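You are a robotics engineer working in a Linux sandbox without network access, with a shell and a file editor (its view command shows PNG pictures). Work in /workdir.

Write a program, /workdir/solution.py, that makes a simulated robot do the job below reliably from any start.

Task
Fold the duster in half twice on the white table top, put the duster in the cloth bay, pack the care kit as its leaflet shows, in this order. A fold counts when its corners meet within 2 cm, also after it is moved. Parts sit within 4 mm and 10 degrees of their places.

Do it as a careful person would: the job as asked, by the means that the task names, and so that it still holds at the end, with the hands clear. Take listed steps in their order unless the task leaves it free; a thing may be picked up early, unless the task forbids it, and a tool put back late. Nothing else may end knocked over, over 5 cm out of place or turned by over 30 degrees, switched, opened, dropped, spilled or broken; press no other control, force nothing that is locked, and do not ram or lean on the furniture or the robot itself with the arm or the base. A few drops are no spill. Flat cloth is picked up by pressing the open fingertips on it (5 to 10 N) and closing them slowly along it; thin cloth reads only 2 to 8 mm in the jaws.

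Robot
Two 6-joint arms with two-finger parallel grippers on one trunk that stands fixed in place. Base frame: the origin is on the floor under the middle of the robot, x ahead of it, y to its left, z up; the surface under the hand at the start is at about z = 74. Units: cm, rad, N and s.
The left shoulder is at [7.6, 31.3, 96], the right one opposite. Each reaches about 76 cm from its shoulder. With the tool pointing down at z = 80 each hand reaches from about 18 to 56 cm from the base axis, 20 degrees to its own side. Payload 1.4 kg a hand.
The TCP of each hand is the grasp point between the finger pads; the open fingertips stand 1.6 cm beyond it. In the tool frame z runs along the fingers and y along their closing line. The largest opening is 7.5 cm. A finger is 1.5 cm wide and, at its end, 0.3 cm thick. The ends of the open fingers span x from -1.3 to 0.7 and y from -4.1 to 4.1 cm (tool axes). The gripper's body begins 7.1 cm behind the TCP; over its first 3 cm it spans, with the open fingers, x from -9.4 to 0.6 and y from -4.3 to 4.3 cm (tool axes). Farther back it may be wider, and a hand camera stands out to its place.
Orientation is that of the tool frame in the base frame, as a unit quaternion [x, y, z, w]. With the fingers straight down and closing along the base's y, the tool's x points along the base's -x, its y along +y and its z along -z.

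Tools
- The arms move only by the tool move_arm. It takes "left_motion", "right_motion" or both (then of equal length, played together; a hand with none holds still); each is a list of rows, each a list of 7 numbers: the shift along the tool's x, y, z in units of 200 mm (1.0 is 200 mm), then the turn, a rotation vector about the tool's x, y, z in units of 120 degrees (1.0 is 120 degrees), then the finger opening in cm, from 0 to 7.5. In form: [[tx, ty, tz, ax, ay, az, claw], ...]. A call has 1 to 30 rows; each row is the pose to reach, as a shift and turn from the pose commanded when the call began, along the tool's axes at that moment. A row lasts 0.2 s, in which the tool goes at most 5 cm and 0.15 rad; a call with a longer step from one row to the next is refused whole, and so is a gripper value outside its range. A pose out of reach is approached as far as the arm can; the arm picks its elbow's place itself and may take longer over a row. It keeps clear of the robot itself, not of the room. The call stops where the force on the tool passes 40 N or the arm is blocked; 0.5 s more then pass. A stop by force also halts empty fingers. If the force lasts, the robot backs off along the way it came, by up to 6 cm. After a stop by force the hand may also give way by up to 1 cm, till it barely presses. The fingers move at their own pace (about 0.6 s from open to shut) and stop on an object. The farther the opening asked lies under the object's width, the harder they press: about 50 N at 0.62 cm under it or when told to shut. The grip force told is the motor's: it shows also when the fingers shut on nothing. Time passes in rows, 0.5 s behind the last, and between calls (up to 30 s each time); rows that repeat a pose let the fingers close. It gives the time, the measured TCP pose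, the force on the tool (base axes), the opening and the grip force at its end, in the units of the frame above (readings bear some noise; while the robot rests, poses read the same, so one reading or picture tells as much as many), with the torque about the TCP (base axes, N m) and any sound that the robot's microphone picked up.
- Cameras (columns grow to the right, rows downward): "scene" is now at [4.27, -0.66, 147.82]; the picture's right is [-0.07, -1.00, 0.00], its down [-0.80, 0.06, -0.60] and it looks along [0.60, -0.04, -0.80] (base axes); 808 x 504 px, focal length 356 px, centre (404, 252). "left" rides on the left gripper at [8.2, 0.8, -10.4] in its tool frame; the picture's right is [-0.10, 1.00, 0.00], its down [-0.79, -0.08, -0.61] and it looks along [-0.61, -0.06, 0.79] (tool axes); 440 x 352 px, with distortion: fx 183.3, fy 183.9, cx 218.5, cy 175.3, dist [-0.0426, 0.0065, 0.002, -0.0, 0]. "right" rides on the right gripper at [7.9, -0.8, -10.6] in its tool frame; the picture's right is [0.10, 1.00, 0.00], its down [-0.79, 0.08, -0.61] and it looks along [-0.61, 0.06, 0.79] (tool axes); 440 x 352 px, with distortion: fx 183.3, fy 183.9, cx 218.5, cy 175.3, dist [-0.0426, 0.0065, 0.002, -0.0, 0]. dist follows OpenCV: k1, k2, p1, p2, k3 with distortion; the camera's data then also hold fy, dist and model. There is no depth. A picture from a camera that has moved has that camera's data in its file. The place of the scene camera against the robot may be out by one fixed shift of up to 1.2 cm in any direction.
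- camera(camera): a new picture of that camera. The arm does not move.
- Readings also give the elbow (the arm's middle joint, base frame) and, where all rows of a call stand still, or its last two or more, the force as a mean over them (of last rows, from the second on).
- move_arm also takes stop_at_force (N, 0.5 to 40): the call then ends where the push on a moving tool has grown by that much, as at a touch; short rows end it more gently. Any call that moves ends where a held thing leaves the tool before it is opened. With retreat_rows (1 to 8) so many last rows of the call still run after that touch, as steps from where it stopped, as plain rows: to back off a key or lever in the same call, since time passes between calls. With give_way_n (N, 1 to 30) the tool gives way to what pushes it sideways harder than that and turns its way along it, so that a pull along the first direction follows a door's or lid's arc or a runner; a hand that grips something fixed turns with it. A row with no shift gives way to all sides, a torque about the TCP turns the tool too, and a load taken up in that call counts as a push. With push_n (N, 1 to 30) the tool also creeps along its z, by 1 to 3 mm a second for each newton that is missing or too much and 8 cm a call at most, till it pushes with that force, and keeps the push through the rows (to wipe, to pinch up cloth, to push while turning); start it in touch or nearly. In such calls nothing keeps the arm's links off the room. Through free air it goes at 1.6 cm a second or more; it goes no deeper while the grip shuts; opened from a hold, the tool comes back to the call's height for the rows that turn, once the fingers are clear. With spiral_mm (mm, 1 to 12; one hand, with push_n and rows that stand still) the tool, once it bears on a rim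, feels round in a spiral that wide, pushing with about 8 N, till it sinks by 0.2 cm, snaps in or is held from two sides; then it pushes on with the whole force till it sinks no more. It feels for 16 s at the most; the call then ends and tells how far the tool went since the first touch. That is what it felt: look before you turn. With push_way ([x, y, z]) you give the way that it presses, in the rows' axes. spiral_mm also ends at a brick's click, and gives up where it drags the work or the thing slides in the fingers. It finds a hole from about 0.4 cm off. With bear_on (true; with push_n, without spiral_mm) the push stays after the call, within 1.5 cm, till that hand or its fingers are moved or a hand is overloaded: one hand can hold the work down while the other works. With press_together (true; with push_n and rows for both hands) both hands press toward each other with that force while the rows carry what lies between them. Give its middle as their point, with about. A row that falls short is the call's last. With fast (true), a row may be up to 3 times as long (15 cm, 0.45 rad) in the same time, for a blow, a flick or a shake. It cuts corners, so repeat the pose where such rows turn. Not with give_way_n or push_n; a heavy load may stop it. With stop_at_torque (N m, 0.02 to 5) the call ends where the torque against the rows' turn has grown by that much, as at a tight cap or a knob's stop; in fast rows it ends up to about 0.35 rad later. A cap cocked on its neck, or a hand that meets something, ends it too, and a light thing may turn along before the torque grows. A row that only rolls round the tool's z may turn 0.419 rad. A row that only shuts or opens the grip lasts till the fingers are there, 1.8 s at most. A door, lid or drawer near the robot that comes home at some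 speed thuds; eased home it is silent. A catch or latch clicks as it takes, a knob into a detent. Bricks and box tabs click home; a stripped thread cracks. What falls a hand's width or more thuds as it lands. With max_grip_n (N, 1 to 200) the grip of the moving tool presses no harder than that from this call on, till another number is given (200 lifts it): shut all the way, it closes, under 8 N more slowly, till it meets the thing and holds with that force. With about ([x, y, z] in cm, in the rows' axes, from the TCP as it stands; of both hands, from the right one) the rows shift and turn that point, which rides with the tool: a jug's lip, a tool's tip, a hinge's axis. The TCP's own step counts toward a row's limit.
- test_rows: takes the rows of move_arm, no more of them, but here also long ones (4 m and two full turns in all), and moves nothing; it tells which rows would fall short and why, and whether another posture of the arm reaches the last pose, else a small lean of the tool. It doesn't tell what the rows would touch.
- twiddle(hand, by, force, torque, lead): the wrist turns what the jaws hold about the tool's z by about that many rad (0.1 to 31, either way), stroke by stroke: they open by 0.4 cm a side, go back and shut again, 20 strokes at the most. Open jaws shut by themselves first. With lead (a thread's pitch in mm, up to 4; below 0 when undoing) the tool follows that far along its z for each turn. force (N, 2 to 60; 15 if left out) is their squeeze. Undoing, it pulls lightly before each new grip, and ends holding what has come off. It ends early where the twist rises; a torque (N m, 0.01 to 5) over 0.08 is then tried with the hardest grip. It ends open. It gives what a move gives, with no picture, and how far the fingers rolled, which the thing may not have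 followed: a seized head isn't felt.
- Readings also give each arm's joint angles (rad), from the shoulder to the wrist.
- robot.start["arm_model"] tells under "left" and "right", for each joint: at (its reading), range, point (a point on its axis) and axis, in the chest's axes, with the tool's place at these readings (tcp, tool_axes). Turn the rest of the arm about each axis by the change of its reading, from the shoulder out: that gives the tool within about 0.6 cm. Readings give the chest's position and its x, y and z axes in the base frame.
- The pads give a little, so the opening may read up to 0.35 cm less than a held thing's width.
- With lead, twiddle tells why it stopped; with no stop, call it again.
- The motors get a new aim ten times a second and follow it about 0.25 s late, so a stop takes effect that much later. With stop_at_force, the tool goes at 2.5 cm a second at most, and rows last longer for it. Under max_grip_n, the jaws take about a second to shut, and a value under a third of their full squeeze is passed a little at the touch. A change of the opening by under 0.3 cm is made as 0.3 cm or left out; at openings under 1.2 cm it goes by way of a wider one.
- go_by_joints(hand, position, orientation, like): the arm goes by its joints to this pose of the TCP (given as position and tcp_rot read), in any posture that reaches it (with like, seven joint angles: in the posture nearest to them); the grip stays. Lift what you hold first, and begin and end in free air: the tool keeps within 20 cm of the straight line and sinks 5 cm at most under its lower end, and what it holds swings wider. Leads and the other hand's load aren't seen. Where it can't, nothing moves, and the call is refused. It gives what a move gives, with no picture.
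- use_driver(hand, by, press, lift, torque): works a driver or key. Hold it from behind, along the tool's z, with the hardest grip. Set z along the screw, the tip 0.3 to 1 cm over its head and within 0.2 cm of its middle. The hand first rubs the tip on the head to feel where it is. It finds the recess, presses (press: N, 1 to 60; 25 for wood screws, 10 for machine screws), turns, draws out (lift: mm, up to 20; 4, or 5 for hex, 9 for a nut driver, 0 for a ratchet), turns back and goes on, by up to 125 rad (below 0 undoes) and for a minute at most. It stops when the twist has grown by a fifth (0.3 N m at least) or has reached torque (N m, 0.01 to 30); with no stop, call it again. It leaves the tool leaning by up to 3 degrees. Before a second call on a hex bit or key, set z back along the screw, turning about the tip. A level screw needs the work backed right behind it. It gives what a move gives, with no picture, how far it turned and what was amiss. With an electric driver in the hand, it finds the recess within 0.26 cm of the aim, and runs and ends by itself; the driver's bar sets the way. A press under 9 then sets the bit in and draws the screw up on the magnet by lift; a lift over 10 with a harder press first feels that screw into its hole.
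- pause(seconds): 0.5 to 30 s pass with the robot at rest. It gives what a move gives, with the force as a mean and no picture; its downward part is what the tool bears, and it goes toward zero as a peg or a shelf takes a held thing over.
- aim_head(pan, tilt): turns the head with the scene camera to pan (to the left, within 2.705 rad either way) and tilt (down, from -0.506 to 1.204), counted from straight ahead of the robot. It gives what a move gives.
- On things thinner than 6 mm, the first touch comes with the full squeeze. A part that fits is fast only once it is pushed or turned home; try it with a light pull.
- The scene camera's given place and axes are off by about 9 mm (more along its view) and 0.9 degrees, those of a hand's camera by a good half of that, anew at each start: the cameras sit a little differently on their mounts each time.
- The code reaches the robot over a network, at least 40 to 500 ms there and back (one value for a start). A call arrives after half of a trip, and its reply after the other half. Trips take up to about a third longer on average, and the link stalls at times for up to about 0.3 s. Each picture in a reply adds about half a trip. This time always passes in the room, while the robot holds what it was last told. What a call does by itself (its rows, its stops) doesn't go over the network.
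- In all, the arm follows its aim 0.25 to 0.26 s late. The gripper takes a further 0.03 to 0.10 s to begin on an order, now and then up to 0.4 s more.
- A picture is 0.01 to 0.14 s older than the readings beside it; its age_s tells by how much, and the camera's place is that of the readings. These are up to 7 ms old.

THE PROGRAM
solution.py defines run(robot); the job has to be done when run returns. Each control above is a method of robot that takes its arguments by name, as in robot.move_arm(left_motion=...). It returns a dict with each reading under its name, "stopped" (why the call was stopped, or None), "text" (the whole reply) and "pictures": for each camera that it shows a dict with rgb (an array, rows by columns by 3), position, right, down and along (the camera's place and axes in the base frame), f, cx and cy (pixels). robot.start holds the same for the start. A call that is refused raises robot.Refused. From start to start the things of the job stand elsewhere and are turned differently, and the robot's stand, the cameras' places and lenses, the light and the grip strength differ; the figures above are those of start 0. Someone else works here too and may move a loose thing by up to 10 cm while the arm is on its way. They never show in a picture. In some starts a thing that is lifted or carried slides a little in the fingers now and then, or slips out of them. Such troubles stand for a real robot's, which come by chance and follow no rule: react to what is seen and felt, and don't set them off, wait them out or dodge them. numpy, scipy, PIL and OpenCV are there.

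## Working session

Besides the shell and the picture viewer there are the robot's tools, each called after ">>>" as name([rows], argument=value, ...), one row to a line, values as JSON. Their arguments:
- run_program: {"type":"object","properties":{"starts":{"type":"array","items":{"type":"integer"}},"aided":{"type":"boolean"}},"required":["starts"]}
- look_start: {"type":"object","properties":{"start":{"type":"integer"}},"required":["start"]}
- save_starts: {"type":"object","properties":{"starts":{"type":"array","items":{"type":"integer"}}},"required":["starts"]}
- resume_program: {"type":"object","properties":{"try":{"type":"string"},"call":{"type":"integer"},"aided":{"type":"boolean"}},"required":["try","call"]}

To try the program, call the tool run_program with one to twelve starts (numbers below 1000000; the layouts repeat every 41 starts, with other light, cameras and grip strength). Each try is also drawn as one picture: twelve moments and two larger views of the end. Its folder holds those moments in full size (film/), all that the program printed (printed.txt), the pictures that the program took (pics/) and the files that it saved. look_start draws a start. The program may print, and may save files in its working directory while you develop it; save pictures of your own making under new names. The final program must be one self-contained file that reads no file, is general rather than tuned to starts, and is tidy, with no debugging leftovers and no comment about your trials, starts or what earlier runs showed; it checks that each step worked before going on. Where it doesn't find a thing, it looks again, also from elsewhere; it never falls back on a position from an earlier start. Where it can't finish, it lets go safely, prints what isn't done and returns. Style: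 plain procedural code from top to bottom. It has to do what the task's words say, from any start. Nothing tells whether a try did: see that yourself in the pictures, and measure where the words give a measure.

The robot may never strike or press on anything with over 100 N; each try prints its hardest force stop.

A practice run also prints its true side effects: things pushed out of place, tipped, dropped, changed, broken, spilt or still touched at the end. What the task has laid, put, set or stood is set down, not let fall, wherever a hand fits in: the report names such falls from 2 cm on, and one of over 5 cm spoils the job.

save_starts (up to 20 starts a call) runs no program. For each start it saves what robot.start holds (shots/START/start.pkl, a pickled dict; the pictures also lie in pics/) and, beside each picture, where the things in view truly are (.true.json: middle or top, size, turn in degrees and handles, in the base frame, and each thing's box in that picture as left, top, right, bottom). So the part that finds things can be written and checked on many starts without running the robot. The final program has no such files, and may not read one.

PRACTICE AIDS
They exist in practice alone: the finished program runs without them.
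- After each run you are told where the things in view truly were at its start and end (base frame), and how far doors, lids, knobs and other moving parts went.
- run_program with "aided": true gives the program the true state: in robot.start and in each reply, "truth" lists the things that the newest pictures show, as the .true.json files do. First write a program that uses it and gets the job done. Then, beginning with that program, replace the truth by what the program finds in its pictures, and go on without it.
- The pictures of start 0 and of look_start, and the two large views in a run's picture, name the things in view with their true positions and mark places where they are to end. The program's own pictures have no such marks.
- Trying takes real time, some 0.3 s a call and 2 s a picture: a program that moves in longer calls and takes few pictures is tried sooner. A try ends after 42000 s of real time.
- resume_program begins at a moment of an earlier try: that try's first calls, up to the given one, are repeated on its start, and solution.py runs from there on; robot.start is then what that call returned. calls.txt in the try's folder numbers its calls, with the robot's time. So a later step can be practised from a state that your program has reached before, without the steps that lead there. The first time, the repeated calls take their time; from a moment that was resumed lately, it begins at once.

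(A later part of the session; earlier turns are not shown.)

```bash
cd /workdir/dev; cat e_cloth.py | sed -n 420,790p
```

```text
# ---------------------------------------------------------------- spreading the duster

def hanging_stations(x):
    """Stations that lift the duster from where the hands hold it till it hangs free at x."""
    here = (tip_of("left") + tip_of("right"))[0] / 2 - S["zone"][0]
    return [(0.85 * here + 0.15 * x, 13), (0.4 * here + 0.6 * x, 25), (x, HANGS + 4)]


def lay_out(span, length=None):
    """Lifts the duster by both hands and lays it down going away from the robot, so that its lower end trails.
    If it is not known how it hangs, the hands first draw it taut."""
    first = 21.0 - S["zone"][0] if length else -4.0
    carry_cloth(abreast(hanging_stations(first), span))
    while span - norm(between_hands()) < 1.2 and span < 40 and not length:
        span += 2.5
        carry_cloth(abreast([(first, HANGS + 4)], span))
    if not length:
        span = norm(between_hands())
        length = HANGS - 6 * (span > 31)
    print("taut at", round(norm(between_hands()), 1), gap("left"), gap("right"), tr())  # DEV
    # The lower end first only grazes the table, so that it trails and does not tuck under.
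    carry_cloth(abreast([(first, length + 0.8)] * 4 + [(5, length - 0.9), (9, length - 3), (length + 3, 2.2)], span), 2.0)
    let_go("left", "right")
    S["trailing"] = S["zone"]


def edge_holds(corners, top_only, way=1):
    """The plans for both hands at the corners of an edge that faces the robot (way 1) or away from it."""
    pitch = pitch_for(norm(corners["left"]["tip"] - corners["right"]["tip"]) - 2 * INSET)
    return {hand: corner_hold(hand, corner, way * SIDE[hand], pitch, INSET, inside_for(top_only))
            for hand, corner in corners.items()}


def by_edge(outline, corners):
    """Hangs the duster by the corners of an edge. If that is a whole hem, it is folded in half; else laid out."""
    top_only = openness(outline) < 0.6
    holds = edge_holds(corners, top_only)
    if not fit_together(holds):
        return False
    top("edge", pts=[hold["spot"] for hold in holds.values()], outline=outline); print("EDGE", top_only)  # DEV
    if not top_only and norm(corners["left"]["tip"] - corners["right"]["tip"]) > 27.6: mark("edge%d" % _N[0])  # DEV
    seen = [hold["corner"] for hold in take_up(holds).values()]
    length = norm(seen[0]["tip"] - seen[1]["tip"])
    whole = not top_only and length > CLOTH - 0.6 and not any(corner.get("blunt", True) for corner in seen)
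    whole = whole or S.get("lenient") and length > 27.5  # DEV
    span = norm(between_hands())
    print("   edge %.2f span %.2f" % (length, span), whole, gap("left"), gap("right"))  # DEV
    if not (whole and max(map(gap, SIDE)) < TWO_LAYERS and first_fold(span + TAUT)):
        lay_out(span, HANGS - top_only)
    return True


def turn_out(near, far, holds, mirrored):
    """The near hand takes a corner, the other one the edge beside it. They hang the duster and lay it out sideways,
    so that the corner's other edge comes to face the robot."""
    take_up(holds)
    side, span = SIDE[near], np.clip(norm(between_hands()), 17.0, 19.5)
    across, out = heading(-0.44 * side), heading(1.13 * side)
    inner = np.array([max(30.0, S["zone"][0] + 3), max(-10.0, S["table"][1] - 7) if near == "left" else 10.0])
    start, way = (inner - out * 2, out) if mirrored else (inner + out * (HANGS + 3), -out)

    def ways(stations):
        return {near: [holding(near, spot, height, tool(angle_of(across), 0.3)) for spot, height in stations],
                far: [holding(far, spot + span * across, max(height, 3.5), tool(bearing(far, spot + span * across)))
                      for spot, height in stations]}

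    carry_cloth({hand: [raised(S["aim"][hand], 8.0)] for hand in SIDE})
    carry_cloth(ways([(start + 8 * way + [2, 0], HANGS + 6), (start, HANGS + 6)]))
    stations = ((0, HANGS + 1.5), (2, HANGS - 1), (HANGS + 1, 3.5), (HANGS + 4, 0.8))
    carry_cloth(ways([(start + way * gone, height) for gone, height in stations]))
    let_go(*SIDE, wide=5.0)
    S["trailing"] = start


def by_corner(outline, corner, way):
    """Takes a square corner and the straight edge that leaves it this way round."""
    leg = leg_of(outline, corner, way, 0, 26)
    near, far = sorted(SIDE, key=lambda hand: SIDE[hand] * (leg[81] - corner["tip"])[1])
    at_corner = corner_hold(near, corner, way, 0.3, INSET, inside_for(openness(outline) < 0.6))
    for k in (81, 89, 73, 95) if at_corner else ():
        spot = leg[k] + 3.0 * way * left_of(unit(leg[k + 8] - leg[k - 8]))
        holds = {near: at_corner, far: hold_at(far, spot, bearing(far, spot) + np.array([0, 0.5, -0.5, 1, -1]), 0.0)}
        if fit_together(holds):
            top("turn", pts=[hold["spot"] for hold in holds.values()], outline=outline); print("TURN", near, way)  # DEV
            turn_out(near, far, holds, way != SIDE[near])
            return True
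    return False


def end_hold(hand, end, other):
    """The plan for pinching a point that sticks out, facing the other hand."""
    along = other - end["tip"]
    inward = unit(end["inward"] + 0.3 * unit(along))
    return hold_at(hand, end["tip"] + 2.7 * inward, [angle_of(inward + weight * unit(along)) for weight in (0.5, 2, 9)],
                   pitch_for(norm(along) - 4))


def by_ends(outline, left, right):
    """Takes two points that stick out and lays the duster out between them."""
    holds = {"left": end_hold("left", left, right["tip"]), "right": end_hold("right", right, left["tip"])}
    if not fit_together(holds):
        return False
    top("ends", pts=[hold["spot"] for hold in holds.values()], outline=outline); print("ENDS")  # DEV
    take_up(holds)
    lay_out(max(norm(between_hands()) - 1, 15.0))
    return True


def by_point(outline, edge, inward):
    """One hand takes the top layer near the border and draws the duster across the zone. The other one takes the
    corner that trails, and both lay it out."""
    for hand in sorted(SIDE, key=lambda hand: norm(edge - BASE[hand][:2]) + 15 * SIDE[hand] * inward[1]):
        hold = hold_at(hand, edge + 4.2 * inward, angle_of(inward) + np.array([0, 0.5, -0.5, math.pi, 1, -1]), 0.1)
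        if hold:
            break
    else:
        return False
    top("trail", pts=[hold["spot"]], outline=outline); print("TRAIL")  # DEV
    take_up({hand: hold}, 4.6)
    carry_cloth({hand: trailing_way(hand)}, 3.5)
    other, held = other_hand(hand), tip_of(hand)[:2]
    tail = max(corners_of(see_cloth("tail")), key=lambda end: norm(end["tip"] - held), default=None)
    hold = tail and norm(tail["tip"] - held) > 18 and end_hold(other, tail, held)
    if hold and gap(hand) < 0.45:
        take_up({other: hold})
        lay_out(max(norm(between_hands()) - 1, 15.0))
    else:
        let_go(hand)
        S["trailing"] = tail["tip"] if tail else S["zone"]
    return True


def ways_to_spread(outline):
    """What the duster might be taken by: (merit, the step, its arguments)."""
    corners, middle, is_open, found = corners_of(outline), outline.mean(0), openness(outline) > 0.33, []
    for first in corners:
        from_tail, flaw = norm(first["tip"] - S["trailing"]), min(first["flaw"], 1.5)
        found.append((8 + 25 * (not is_open) + 0.5 * norm(first["tip"] - middle) - 0.2 * from_tail - 2 * flaw, by_point,
                      (first["tip"], unit(first["inward"] + unit(middle - first["tip"])))))
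        for way in (1, -1):
            rough = line_of(leg_of(outline, first, way, 1, 21))[2]
            if flaw < 1 and rough < 0.55 and is_open:
                found.append((39 - 8 * flaw - 0.3 * from_tail - 10 * rough, by_corner, (first, way)))
        for second in corners:
            between, along = first["tip"] - second["tip"], (second["index"] - first["index"]) % len(outline) * SPACING
            length, flaws = norm(between), (flaw, min(second["flaw"], 1.5))
            if unit(between)[1] > 0.5 and length > 17:
                found.append((min(length, 28) - 4 * sum(flaws) - 0.3 * (first["tip"] + second["tip"] - 2 * middle)[0],
                              by_ends, (first, second)))
                if max(flaws) < 1.1 and 24.5 < length < CLOTH + 1.2 and 21 < along < length + 1.5 and openness(outline) > 0.45:
                    merit = 65 if length > CLOTH - 1.2 else 40
                    found.append((merit - sum(flaws), by_edge, ({"left": first, "right": second},)))
    for k in range(0, len(outline), 16):
        found.append((0.0, by_point, (outline[k - 4], left_of(unit(outline[k] - outline[k - 8])))))
    return found


def spread_more(outline, chance):
    """Makes the most promising step towards a duster that hangs by one hem; chance varies the choice."""
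    def rank(way):
        return chance * S["dice"].normal() - way[0] + 15 * (way[1] is not by_corner and way[1].__name__ == S["last step"])

    for _, step, arguments in sorted(ways_to_spread(outline), key=rank):
        if step(outline, *arguments):
            S["last step"] = step.__name__
            return
    raise Failed("the duster lies out of reach")


# ---------------------------------------------------------------- folding

# How far short of the far end, and how high, the hands pass as they lay half of the duster down and turn back over it.
FOLDING = [(10.5, 20), (15, 17.3), (18.3, 14.5), (16, 11), (13, 9.2), (9.5, 6.3, 0.3 * TRAIL)]
# The same for the hand that rolls one end of the strip over to the other, holding it this far from the crease.
ROLLING, CREASE_INSET = [(23.4, 4.7, 0), (17.4, 6.2, 0), (11.4, 6.2, 0), (6.4, 4.7, 0.1)], 1.7


def end_corners(end, outward, width):
    """By hand, the corners of an end of this width as they should be."""
    along = left_of(outward) * np.sign(outward[0])
    return {hand: {"tip": end + side * width / 2 * along, "inward": unit(-outward - side * along)} for hand, side in SIDE.items()}


def far_corners(end, width, z):
    """By hand, the corners of the end that lies on the table, as the hands' cameras show them."""
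    return {hand: corner_in(look(hand), corner, 4.0, z) for hand, corner in end_corners(end, heading(0), width).items()}


def slip_off(way, *hands):
    """Lets go of what was laid down going this way: the upper fingers open, then the lower ones slide out."""
    start, frames = {hand: S["aim"][hand] for hand in hands}, []
    steps = [(opening, 0, 0) for opening in (0.7, 1.4, 2.0, 2.0)] + [(2.0, ahead, 0) for ahead in np.arange(0.7, 5.0, 0.7)]
    for opening, ahead, up in steps + [(2.0, 5.3, 1.0), (2.0, 5.3, 3.5)]:
        frames.append({})
        for hand, (p, R) in start.items():
            tip = placed(TIP, (p, R)) + R[:, 1] * np.sign(R[:2, 1] @ -way) * opening / 2 + at(way * ahead, up)
            frames[-1][hand] = (*holding(hand, tip[:2], tip[2] - S["felt table"][hand], R), opening)
    play(frames)


def lay_on(end, ahead, span, height):
    """Lays the end that the hands hold on the far end."""
    carry_cloth(facing(end, ahead, span, [(HELD + 3.5, height + 2.3, TRAIL), (HELD + 0.8, height + 0.5, TRAIL)]
                       + [(HELD, height, TRAIL)] * 2), 1.2)
    for hand in SIDE: watch(hand, "down"); print(S["pose"][hand][1][:, 2], "tip-end", ((tip_of(hand)[:2] - end) @ np.array([ahead, left_of(ahead)]).T), span / 2)  # DEV
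    slip_off(ahead, *SIDE)


def first_fold(span):
    """With a hem in the hands: hangs the duster, lays its lower half down towards the robot and the hem on its far
    end. Tells whether that end came to lie flat; if not, the hands still hold the duster."""
    end = np.array([max(42.5, S["zone"][0] + 14.5), S["zone"][1]])
    for _ in range(3):
        carry_cloth(abreast(hanging_stations(end[0] + 8 - S["zone"][0]), span))
        carry_cloth(facing(end, heading(0), span, [(-8, HANGS + 0.8)] * 4 + [(1, HANGS - 0.9), (5, 23)] + FOLDING), 1.5)
        far = far_corners(end, CLOTH, CLOTH_Z)
        between = all(corner and not corner["blunt"] for corner in far.values()) and far["left"]["tip"] - far["right"]["tip"]
        print("FAR", between, norm(between), tr())  # DEV
        if abs(norm(between) - CLOTH - 0.15) < 1.05:
            end, ahead = (far["left"]["tip"] + far["right"]["tip"]) / 2, -left_of(unit(between))
            lay_on(end, ahead, span, 1.1)
            S["folds"] = 1
            samples1(end, ahead)  # DEV
            return True
    return False


def unfold(outline):
    """Takes the top layer of a first fold that has gone wrong and lays the duster out again."""
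    middle, angle, length, width = rectangle_of(outline)
    ahead = heading(angle + math.pi / 2)
    holds = edge_holds(end_corners(middle + ahead * width / 2, ahead, length), True, -1)
    print("UNFOLD")  # DEV
    if fit_together(holds):
        take_up(holds)
        lay_out(CLOTH - 4.8, HANGS - 1)


def rolling(end, along, stations):
    """The left hand's way that rolls the strip up along its crease to end, through stations: how far short of that
    end, how high, and how much the fingers trail."""
    across = -left_of(along)
    return [holding("left", end - short * along + (CREASE_INSET + 0.2) * across, height,
                    rot(at(-across * trail, 0)) @ tool(angle_of(across), 0.15), across) for short, height, trail in stations]


def second_fold(outline):
    """Folds the strip into a square. The left hand takes its right end at the crease, where both layers hang together,
    and rolls it over in a low arc, so that the loose corners trail and only fall at the end."""
    middle, angle, length, width = rectangle_of(outline)
    along = heading(angle) * np.sign(math.sin(angle))
    corner = {"tip": middle - along * length / 2 + left_of(along) * width / 2, "inward": unit(along - left_of(along))}
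    hold = corner_hold("left", corner, 1, 0.15, CREASE_INSET, (SHALLOW - OUTSIDE) / 2)
    if hold is None:
        raise LostHold
    corner = take_up({"left": hold}, SHALLOW + OUTSIDE, layers=2)["left"]["corner"]
    samples2("got", middle + left_of(along) * width / 2, along)  # DEV
    end = corner["tip"] + along * CLOTH
    carry_cloth({"left": rolling(end, along, ROLLING)}, 1.2)
    samples2("arc")  # DEV
    far = corner_in(look("left"), {"tip": end, "inward": unit(-along - left_of(along))}, 3.5, CLOTH_Z + 0.3)
    end = far["tip"] if far else end
    things = obstacles(("duster",))
    trail = next((trail for trail in (0.65, 0.55, 0.45)
                  if clearance(placed(hand_points(5), rolling(end, along, [(-1, 1, trail)])[0]), things) > 0.5), 0.3)
    carry_cloth({"left": rolling(end, along, [(2.4, 2.6, 0.3), (0.3, 1.1, trail), (0.3, 1.1, trail)])}, 1.2)
    samples2("down"); print("   trail", trail, "tip-end", (tip_of("left")[:2] - end) @ np.array([along, -left_of(along)]).T)  # DEV
    p, R = S["aim"]["left"]
    play([{"left": (p + at(along * 0.2, 0.25) * opening, R, opening)} for opening in (0.7, 1.4, 2.2, 3.0, 4.0, 5.0, 5.0)])
    travel({"left": [raised(S["aim"]["left"], 4.0)]}, 2.0)
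    S["folds"], S["open corner"] = 2, angle_of(along) - math.pi / 4
    samples2("released")  # DEV


# ---------------------------------------------------------------- putting the duster in the bay

def diagonal_of(outline):
    """The middle of the folded duster, and the way from there to its open corner."""
    middle, angle, length, width = rectangle_of(outline)
    S["open corner"] += wrap(angle + math.pi / 4 - S["open corner"], math.pi / 2)
    out = heading(S["open corner"])
    return middle, out * (width + length) / math.sqrt(8)


def stow(outline):
    """Scoops up the corner where both creases meet, which holds all layers alike, and tows the duster into the bay."""
    middle, diagonal = diagonal_of(outline)
    inward, depth = unit(diagonal), 5.0
    hold = hold_at("right", middle - diagonal + inward * (depth - OUTSIDE) / 2,
                   angle_of(inward) - math.pi / 2 + np.array([0, 0.2, -0.2, 0.4]), 0.1,
                   {"tip": middle - diagonal, "inward": inward})
    if hold is None:
        raise LostHold
    pose = take_up({"right": hold}, depth + OUTSIDE, 8, 4)["right"]["pose"]
    watch("right", "got"); print("GOT", layers(heading(S["open corner"] - math.pi / 4)))  # DEV
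    here, bay = tip_of("right")[:2], placed(np.array([BAY_X, 0, 0]), S["caddy"])[:2]
    way = heading(angle_of(S["caddy"][1][:, 0]) - 0.87)
    swing = wrap(angle_of(way) - angle_of(-diagonal))
    approach = np.maximum(bay - 25 * way, [28, -math.inf])
    stations = [(here - 2 * unit(diagonal), 3, 0), (0.6 * here + 0.4 * approach, 3, 0.6), (approach, 3.5, 1)]
    stations += [(bay + way * gone, height, 1) for gone, height in ((-19, 6), (-14, 7), (-9, 6.5), (-1.5, 5.2))]
    carry_cloth({"right": [holding("right", spot, height, rot([0, 0, swing * share]) @ pose[1])
                           for spot, height, share in stations]}, 1.5)
    watch("right", "wall"); print("WALL", layers(heading(angle_of(-way) - math.pi / 4)))  # DEV
    carry_cloth({"right": [holding("right", bay + way * gone, height, rot([0, 0, swing]) @ pose[1])
                           for gone, height in ((2, 3.2), (5.5, 1.6))]}, 1.2)
    R = S["aim"]["right"][1]
    play([{"right": (*holding("right", bay + way * (5.5 + opening / 2), 1.6, R), opening)} for opening in (0.6, 1.2, 1.8, 2.4, 3.0, 3.0)])
    travel({"right": [(S["aim"]["right"][0] - R[:, 2] * 5, R), raised(S["aim"]["right"], 8.0)]}, 2.0)
    S["folds"], S["open corner"] = 3, angle_of(-way)


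def corner_view(hand, outline):
    """A close picture of the folded duster's open corner, from outside and above."""
    middle, diagonal = diagonal_of(outline)
    spot = middle + diagonal - 2.5 * unit(diagonal)
    S["grip"][hand] = OPEN
    yaw = bearing(hand, spot) + np.clip(wrap(angle_of(-diagonal) - bearing(hand, spot)), -1.85, 1.85)
    go_over(hand, holding(hand, spot, 3.0 + 4 * level_at(spot), tool(yaw, 0.0)))
    return look(hand)


def is_strip(outline):
    _, _, length, width = rectangle_of(outline)
    print("is_strip", width, length, area_of(outline) / (width * length))  # DEV
    return 13.9 < width < 15.7 and 28 < length < 31.5 and area_of(outline) > 0.9 * width * length


def is_square(outline):
    _, _, length, width = rectangle_of(outline)
    print("is_square", width, length, area_of(outline) / (width * length))  # DEV
    return 13.5 < width and length < 16.3 and area_of(outline) > 0.84 * width * length


def is_in_bay(outline):
    return np.abs(in_caddy_frame(outline) - [BAY_X, 0]).max() < BAY_HALF + 0.6


# ---------------------------------------------------------------- the cloth's place

def choose_zone():
    """The middle of the near end of the patch of table on which the duster is spread."""
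    x, y = S["table"]
    S["zone"] = np.array([max(25.0, x - 33), max(y + 1.5, -2.5)])
    S["felt table"] = {hand: TABLE_Z for hand in SIDE}


def in_zone(spots, extra=0.0):
    x, y = (spots - S["zone"]).T
    return (x < 40 + extra) & (y < 26 + extra)


def note_duster(outline):
    (x, y), sizes, angle = cv2.minAreaRect(np.float32(outline))
    S["duster"] = ((np.array([x, y, TABLE_Z]), rot([0, 0, math.radians(angle)])), np.append(sizes, 4.4) / 2, False)


def clear_zone():
    """Stands the parts that are in the duster's way farther to the left."""
    for _ in range(16):
        check_parts()
        extra = {name: 5.0 if name == "bottle" else PARTS[name]["size"][0] / 2 - 1 for name in S["parts"]}
        names = [name for name, pose in S["parts"].items() if in_zone(pose[0][:2], extra[name])]
        names.sort(key=lambda name: (name != "bottle", norm(S["parts"][name][0][:2] - BASE["left"][:2])))
        if not any(shift_part("left", name, S["zone"] + [8, 40], lambda spots: ~in_zone(spots, extra[name] + 1.5))
                   for name in names):
            print("zone left with", names)  # DEV
            break
        park("left")
```

```bash
cd /workdir/dev; cat m0.py l0.py e9.py
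```

```text
def cycles(limit, most=9, upto=3):
    t0, chance, done = S['last']['time'], 0.0, 0
    S.setdefault('trailing', S['zone']); S.setdefault('last step', ''); S.setdefault('folds', 0); S.setdefault('felt table', {hand: TABLE_Z for hand in SIDE})
    S.setdefault('variant', int(abs(S['table'][0]) * 100)); S['sample'] = True
    losses = 0
    while S['last']['time'] < t0 + limit and done < most:
        try:
            withdraw()
            outline = see_cloth('loop')
            pickle.dump((outline, tr(), gauge()), open('o%03d.pkl' % _N[0], 'wb'))
            note_duster(outline)
            folds = S['folds'] if losses < 4 else 0
            middle, angle, length, width = rectangle_of(outline)
            if folds == 3:
                print('INBAY', is_in_bay(outline), is_square(outline))
                sample_view(corner_view('right', outline), 'bay', heading(S['open corner'] - math.pi / 4)); park('right')
                S['folds'], done = 0, done + 1
                S['trailing'] = sum(diagonal_of(outline))
            elif folds == 2 and is_square(outline):
                mark('packet%d' % _N[0])
                packet_views(outline)
                stow(outline)
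            elif folds == 1 and is_strip(outline):
                print('HALF', strip_err(heading(angle + math.pi / 2))); mark('half%d' % _N[0])
                second_fold(outline)
            elif folds == 1 and abs(angle) > 1.1 and length > 27 and width < 18:
                print('REJECTED', 1, dists()); S['folds'] = 0
                unfold(outline)
            else:
                if S['folds']:
                    print('REJECTED', S['folds'], dists()); chance = 0.0
                    S['trailing'] = sum(diagonal_of(outline)) if S['folds'] == 2 else middle + left_of(heading(angle)) * width / 2 - heading(angle) * length / 2
                S['folds'] = 0
                chance += 0.5
                spread_more(outline, chance + 4 * losses)
            losses = 0
        except LostHold:
            import traceback
            print('LOST', gap('left'), gap('right'), [f.name for f in traceback.extract_tb(__import__('sys').exc_info()[2])][1:]); lay_aside(); losses += 1

def run(robot):
    begin(robot)
    survey_things(calibrate())
    choose_zone(); park('left', 'right'); print('zone', S['zone'], S['table'])
    S['dice'] = np.random.default_rng(0)
    try:
        note_duster(see_cloth('start'))
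        bring_pockets_in_reach(); park('left', 'right')
        clear_zone()
        cycles(700, 2)
    except Failed as e:
        print('FAILED', e)

def cloth_mask(view):
    a, b, light = np.moveaxis(cv2.GaussianBlur(view["tones"], (0, 0), 0.7), -1, 0)
    return np.uint8((a > 0.27) & (a < 0.7) & (b > 0.55)) * view["free"]

def run(robot):
    begin(robot)
    views = calibrate()
    print('calibrated')
    survey_things(views)
    park('left', 'right')
    v = look('scene')
    c = max(cv2.findContours(cloth_mask(v), cv2.RETR_EXTERNAL, cv2.CHAIN_APPROX_NONE)[0], key=cv2.contourArea)
    P = on_plane(v, c[:, 0], 75)[:, :2]
    (x, y), (w, h), a = cv2.minAreaRect(P.astype(np.float32))
    S['duster'] = ((np.array([x, y, 75.5]), rot([0, 0, d(a)])), np.array([w / 2, h / 2, 2.0]), False)
    print(S['duster'])
    dump('survey')
    try:
        y0 = S['caddy'][0][1]
        bring_pockets_in_reach()
        for name in PARTS:
            pack(name)
            print('packed', name)
        slide_caddy_sideways(y0)
    except Failed as e:
        print('FAILED', e)
    park('left', 'right')
    snap()
```

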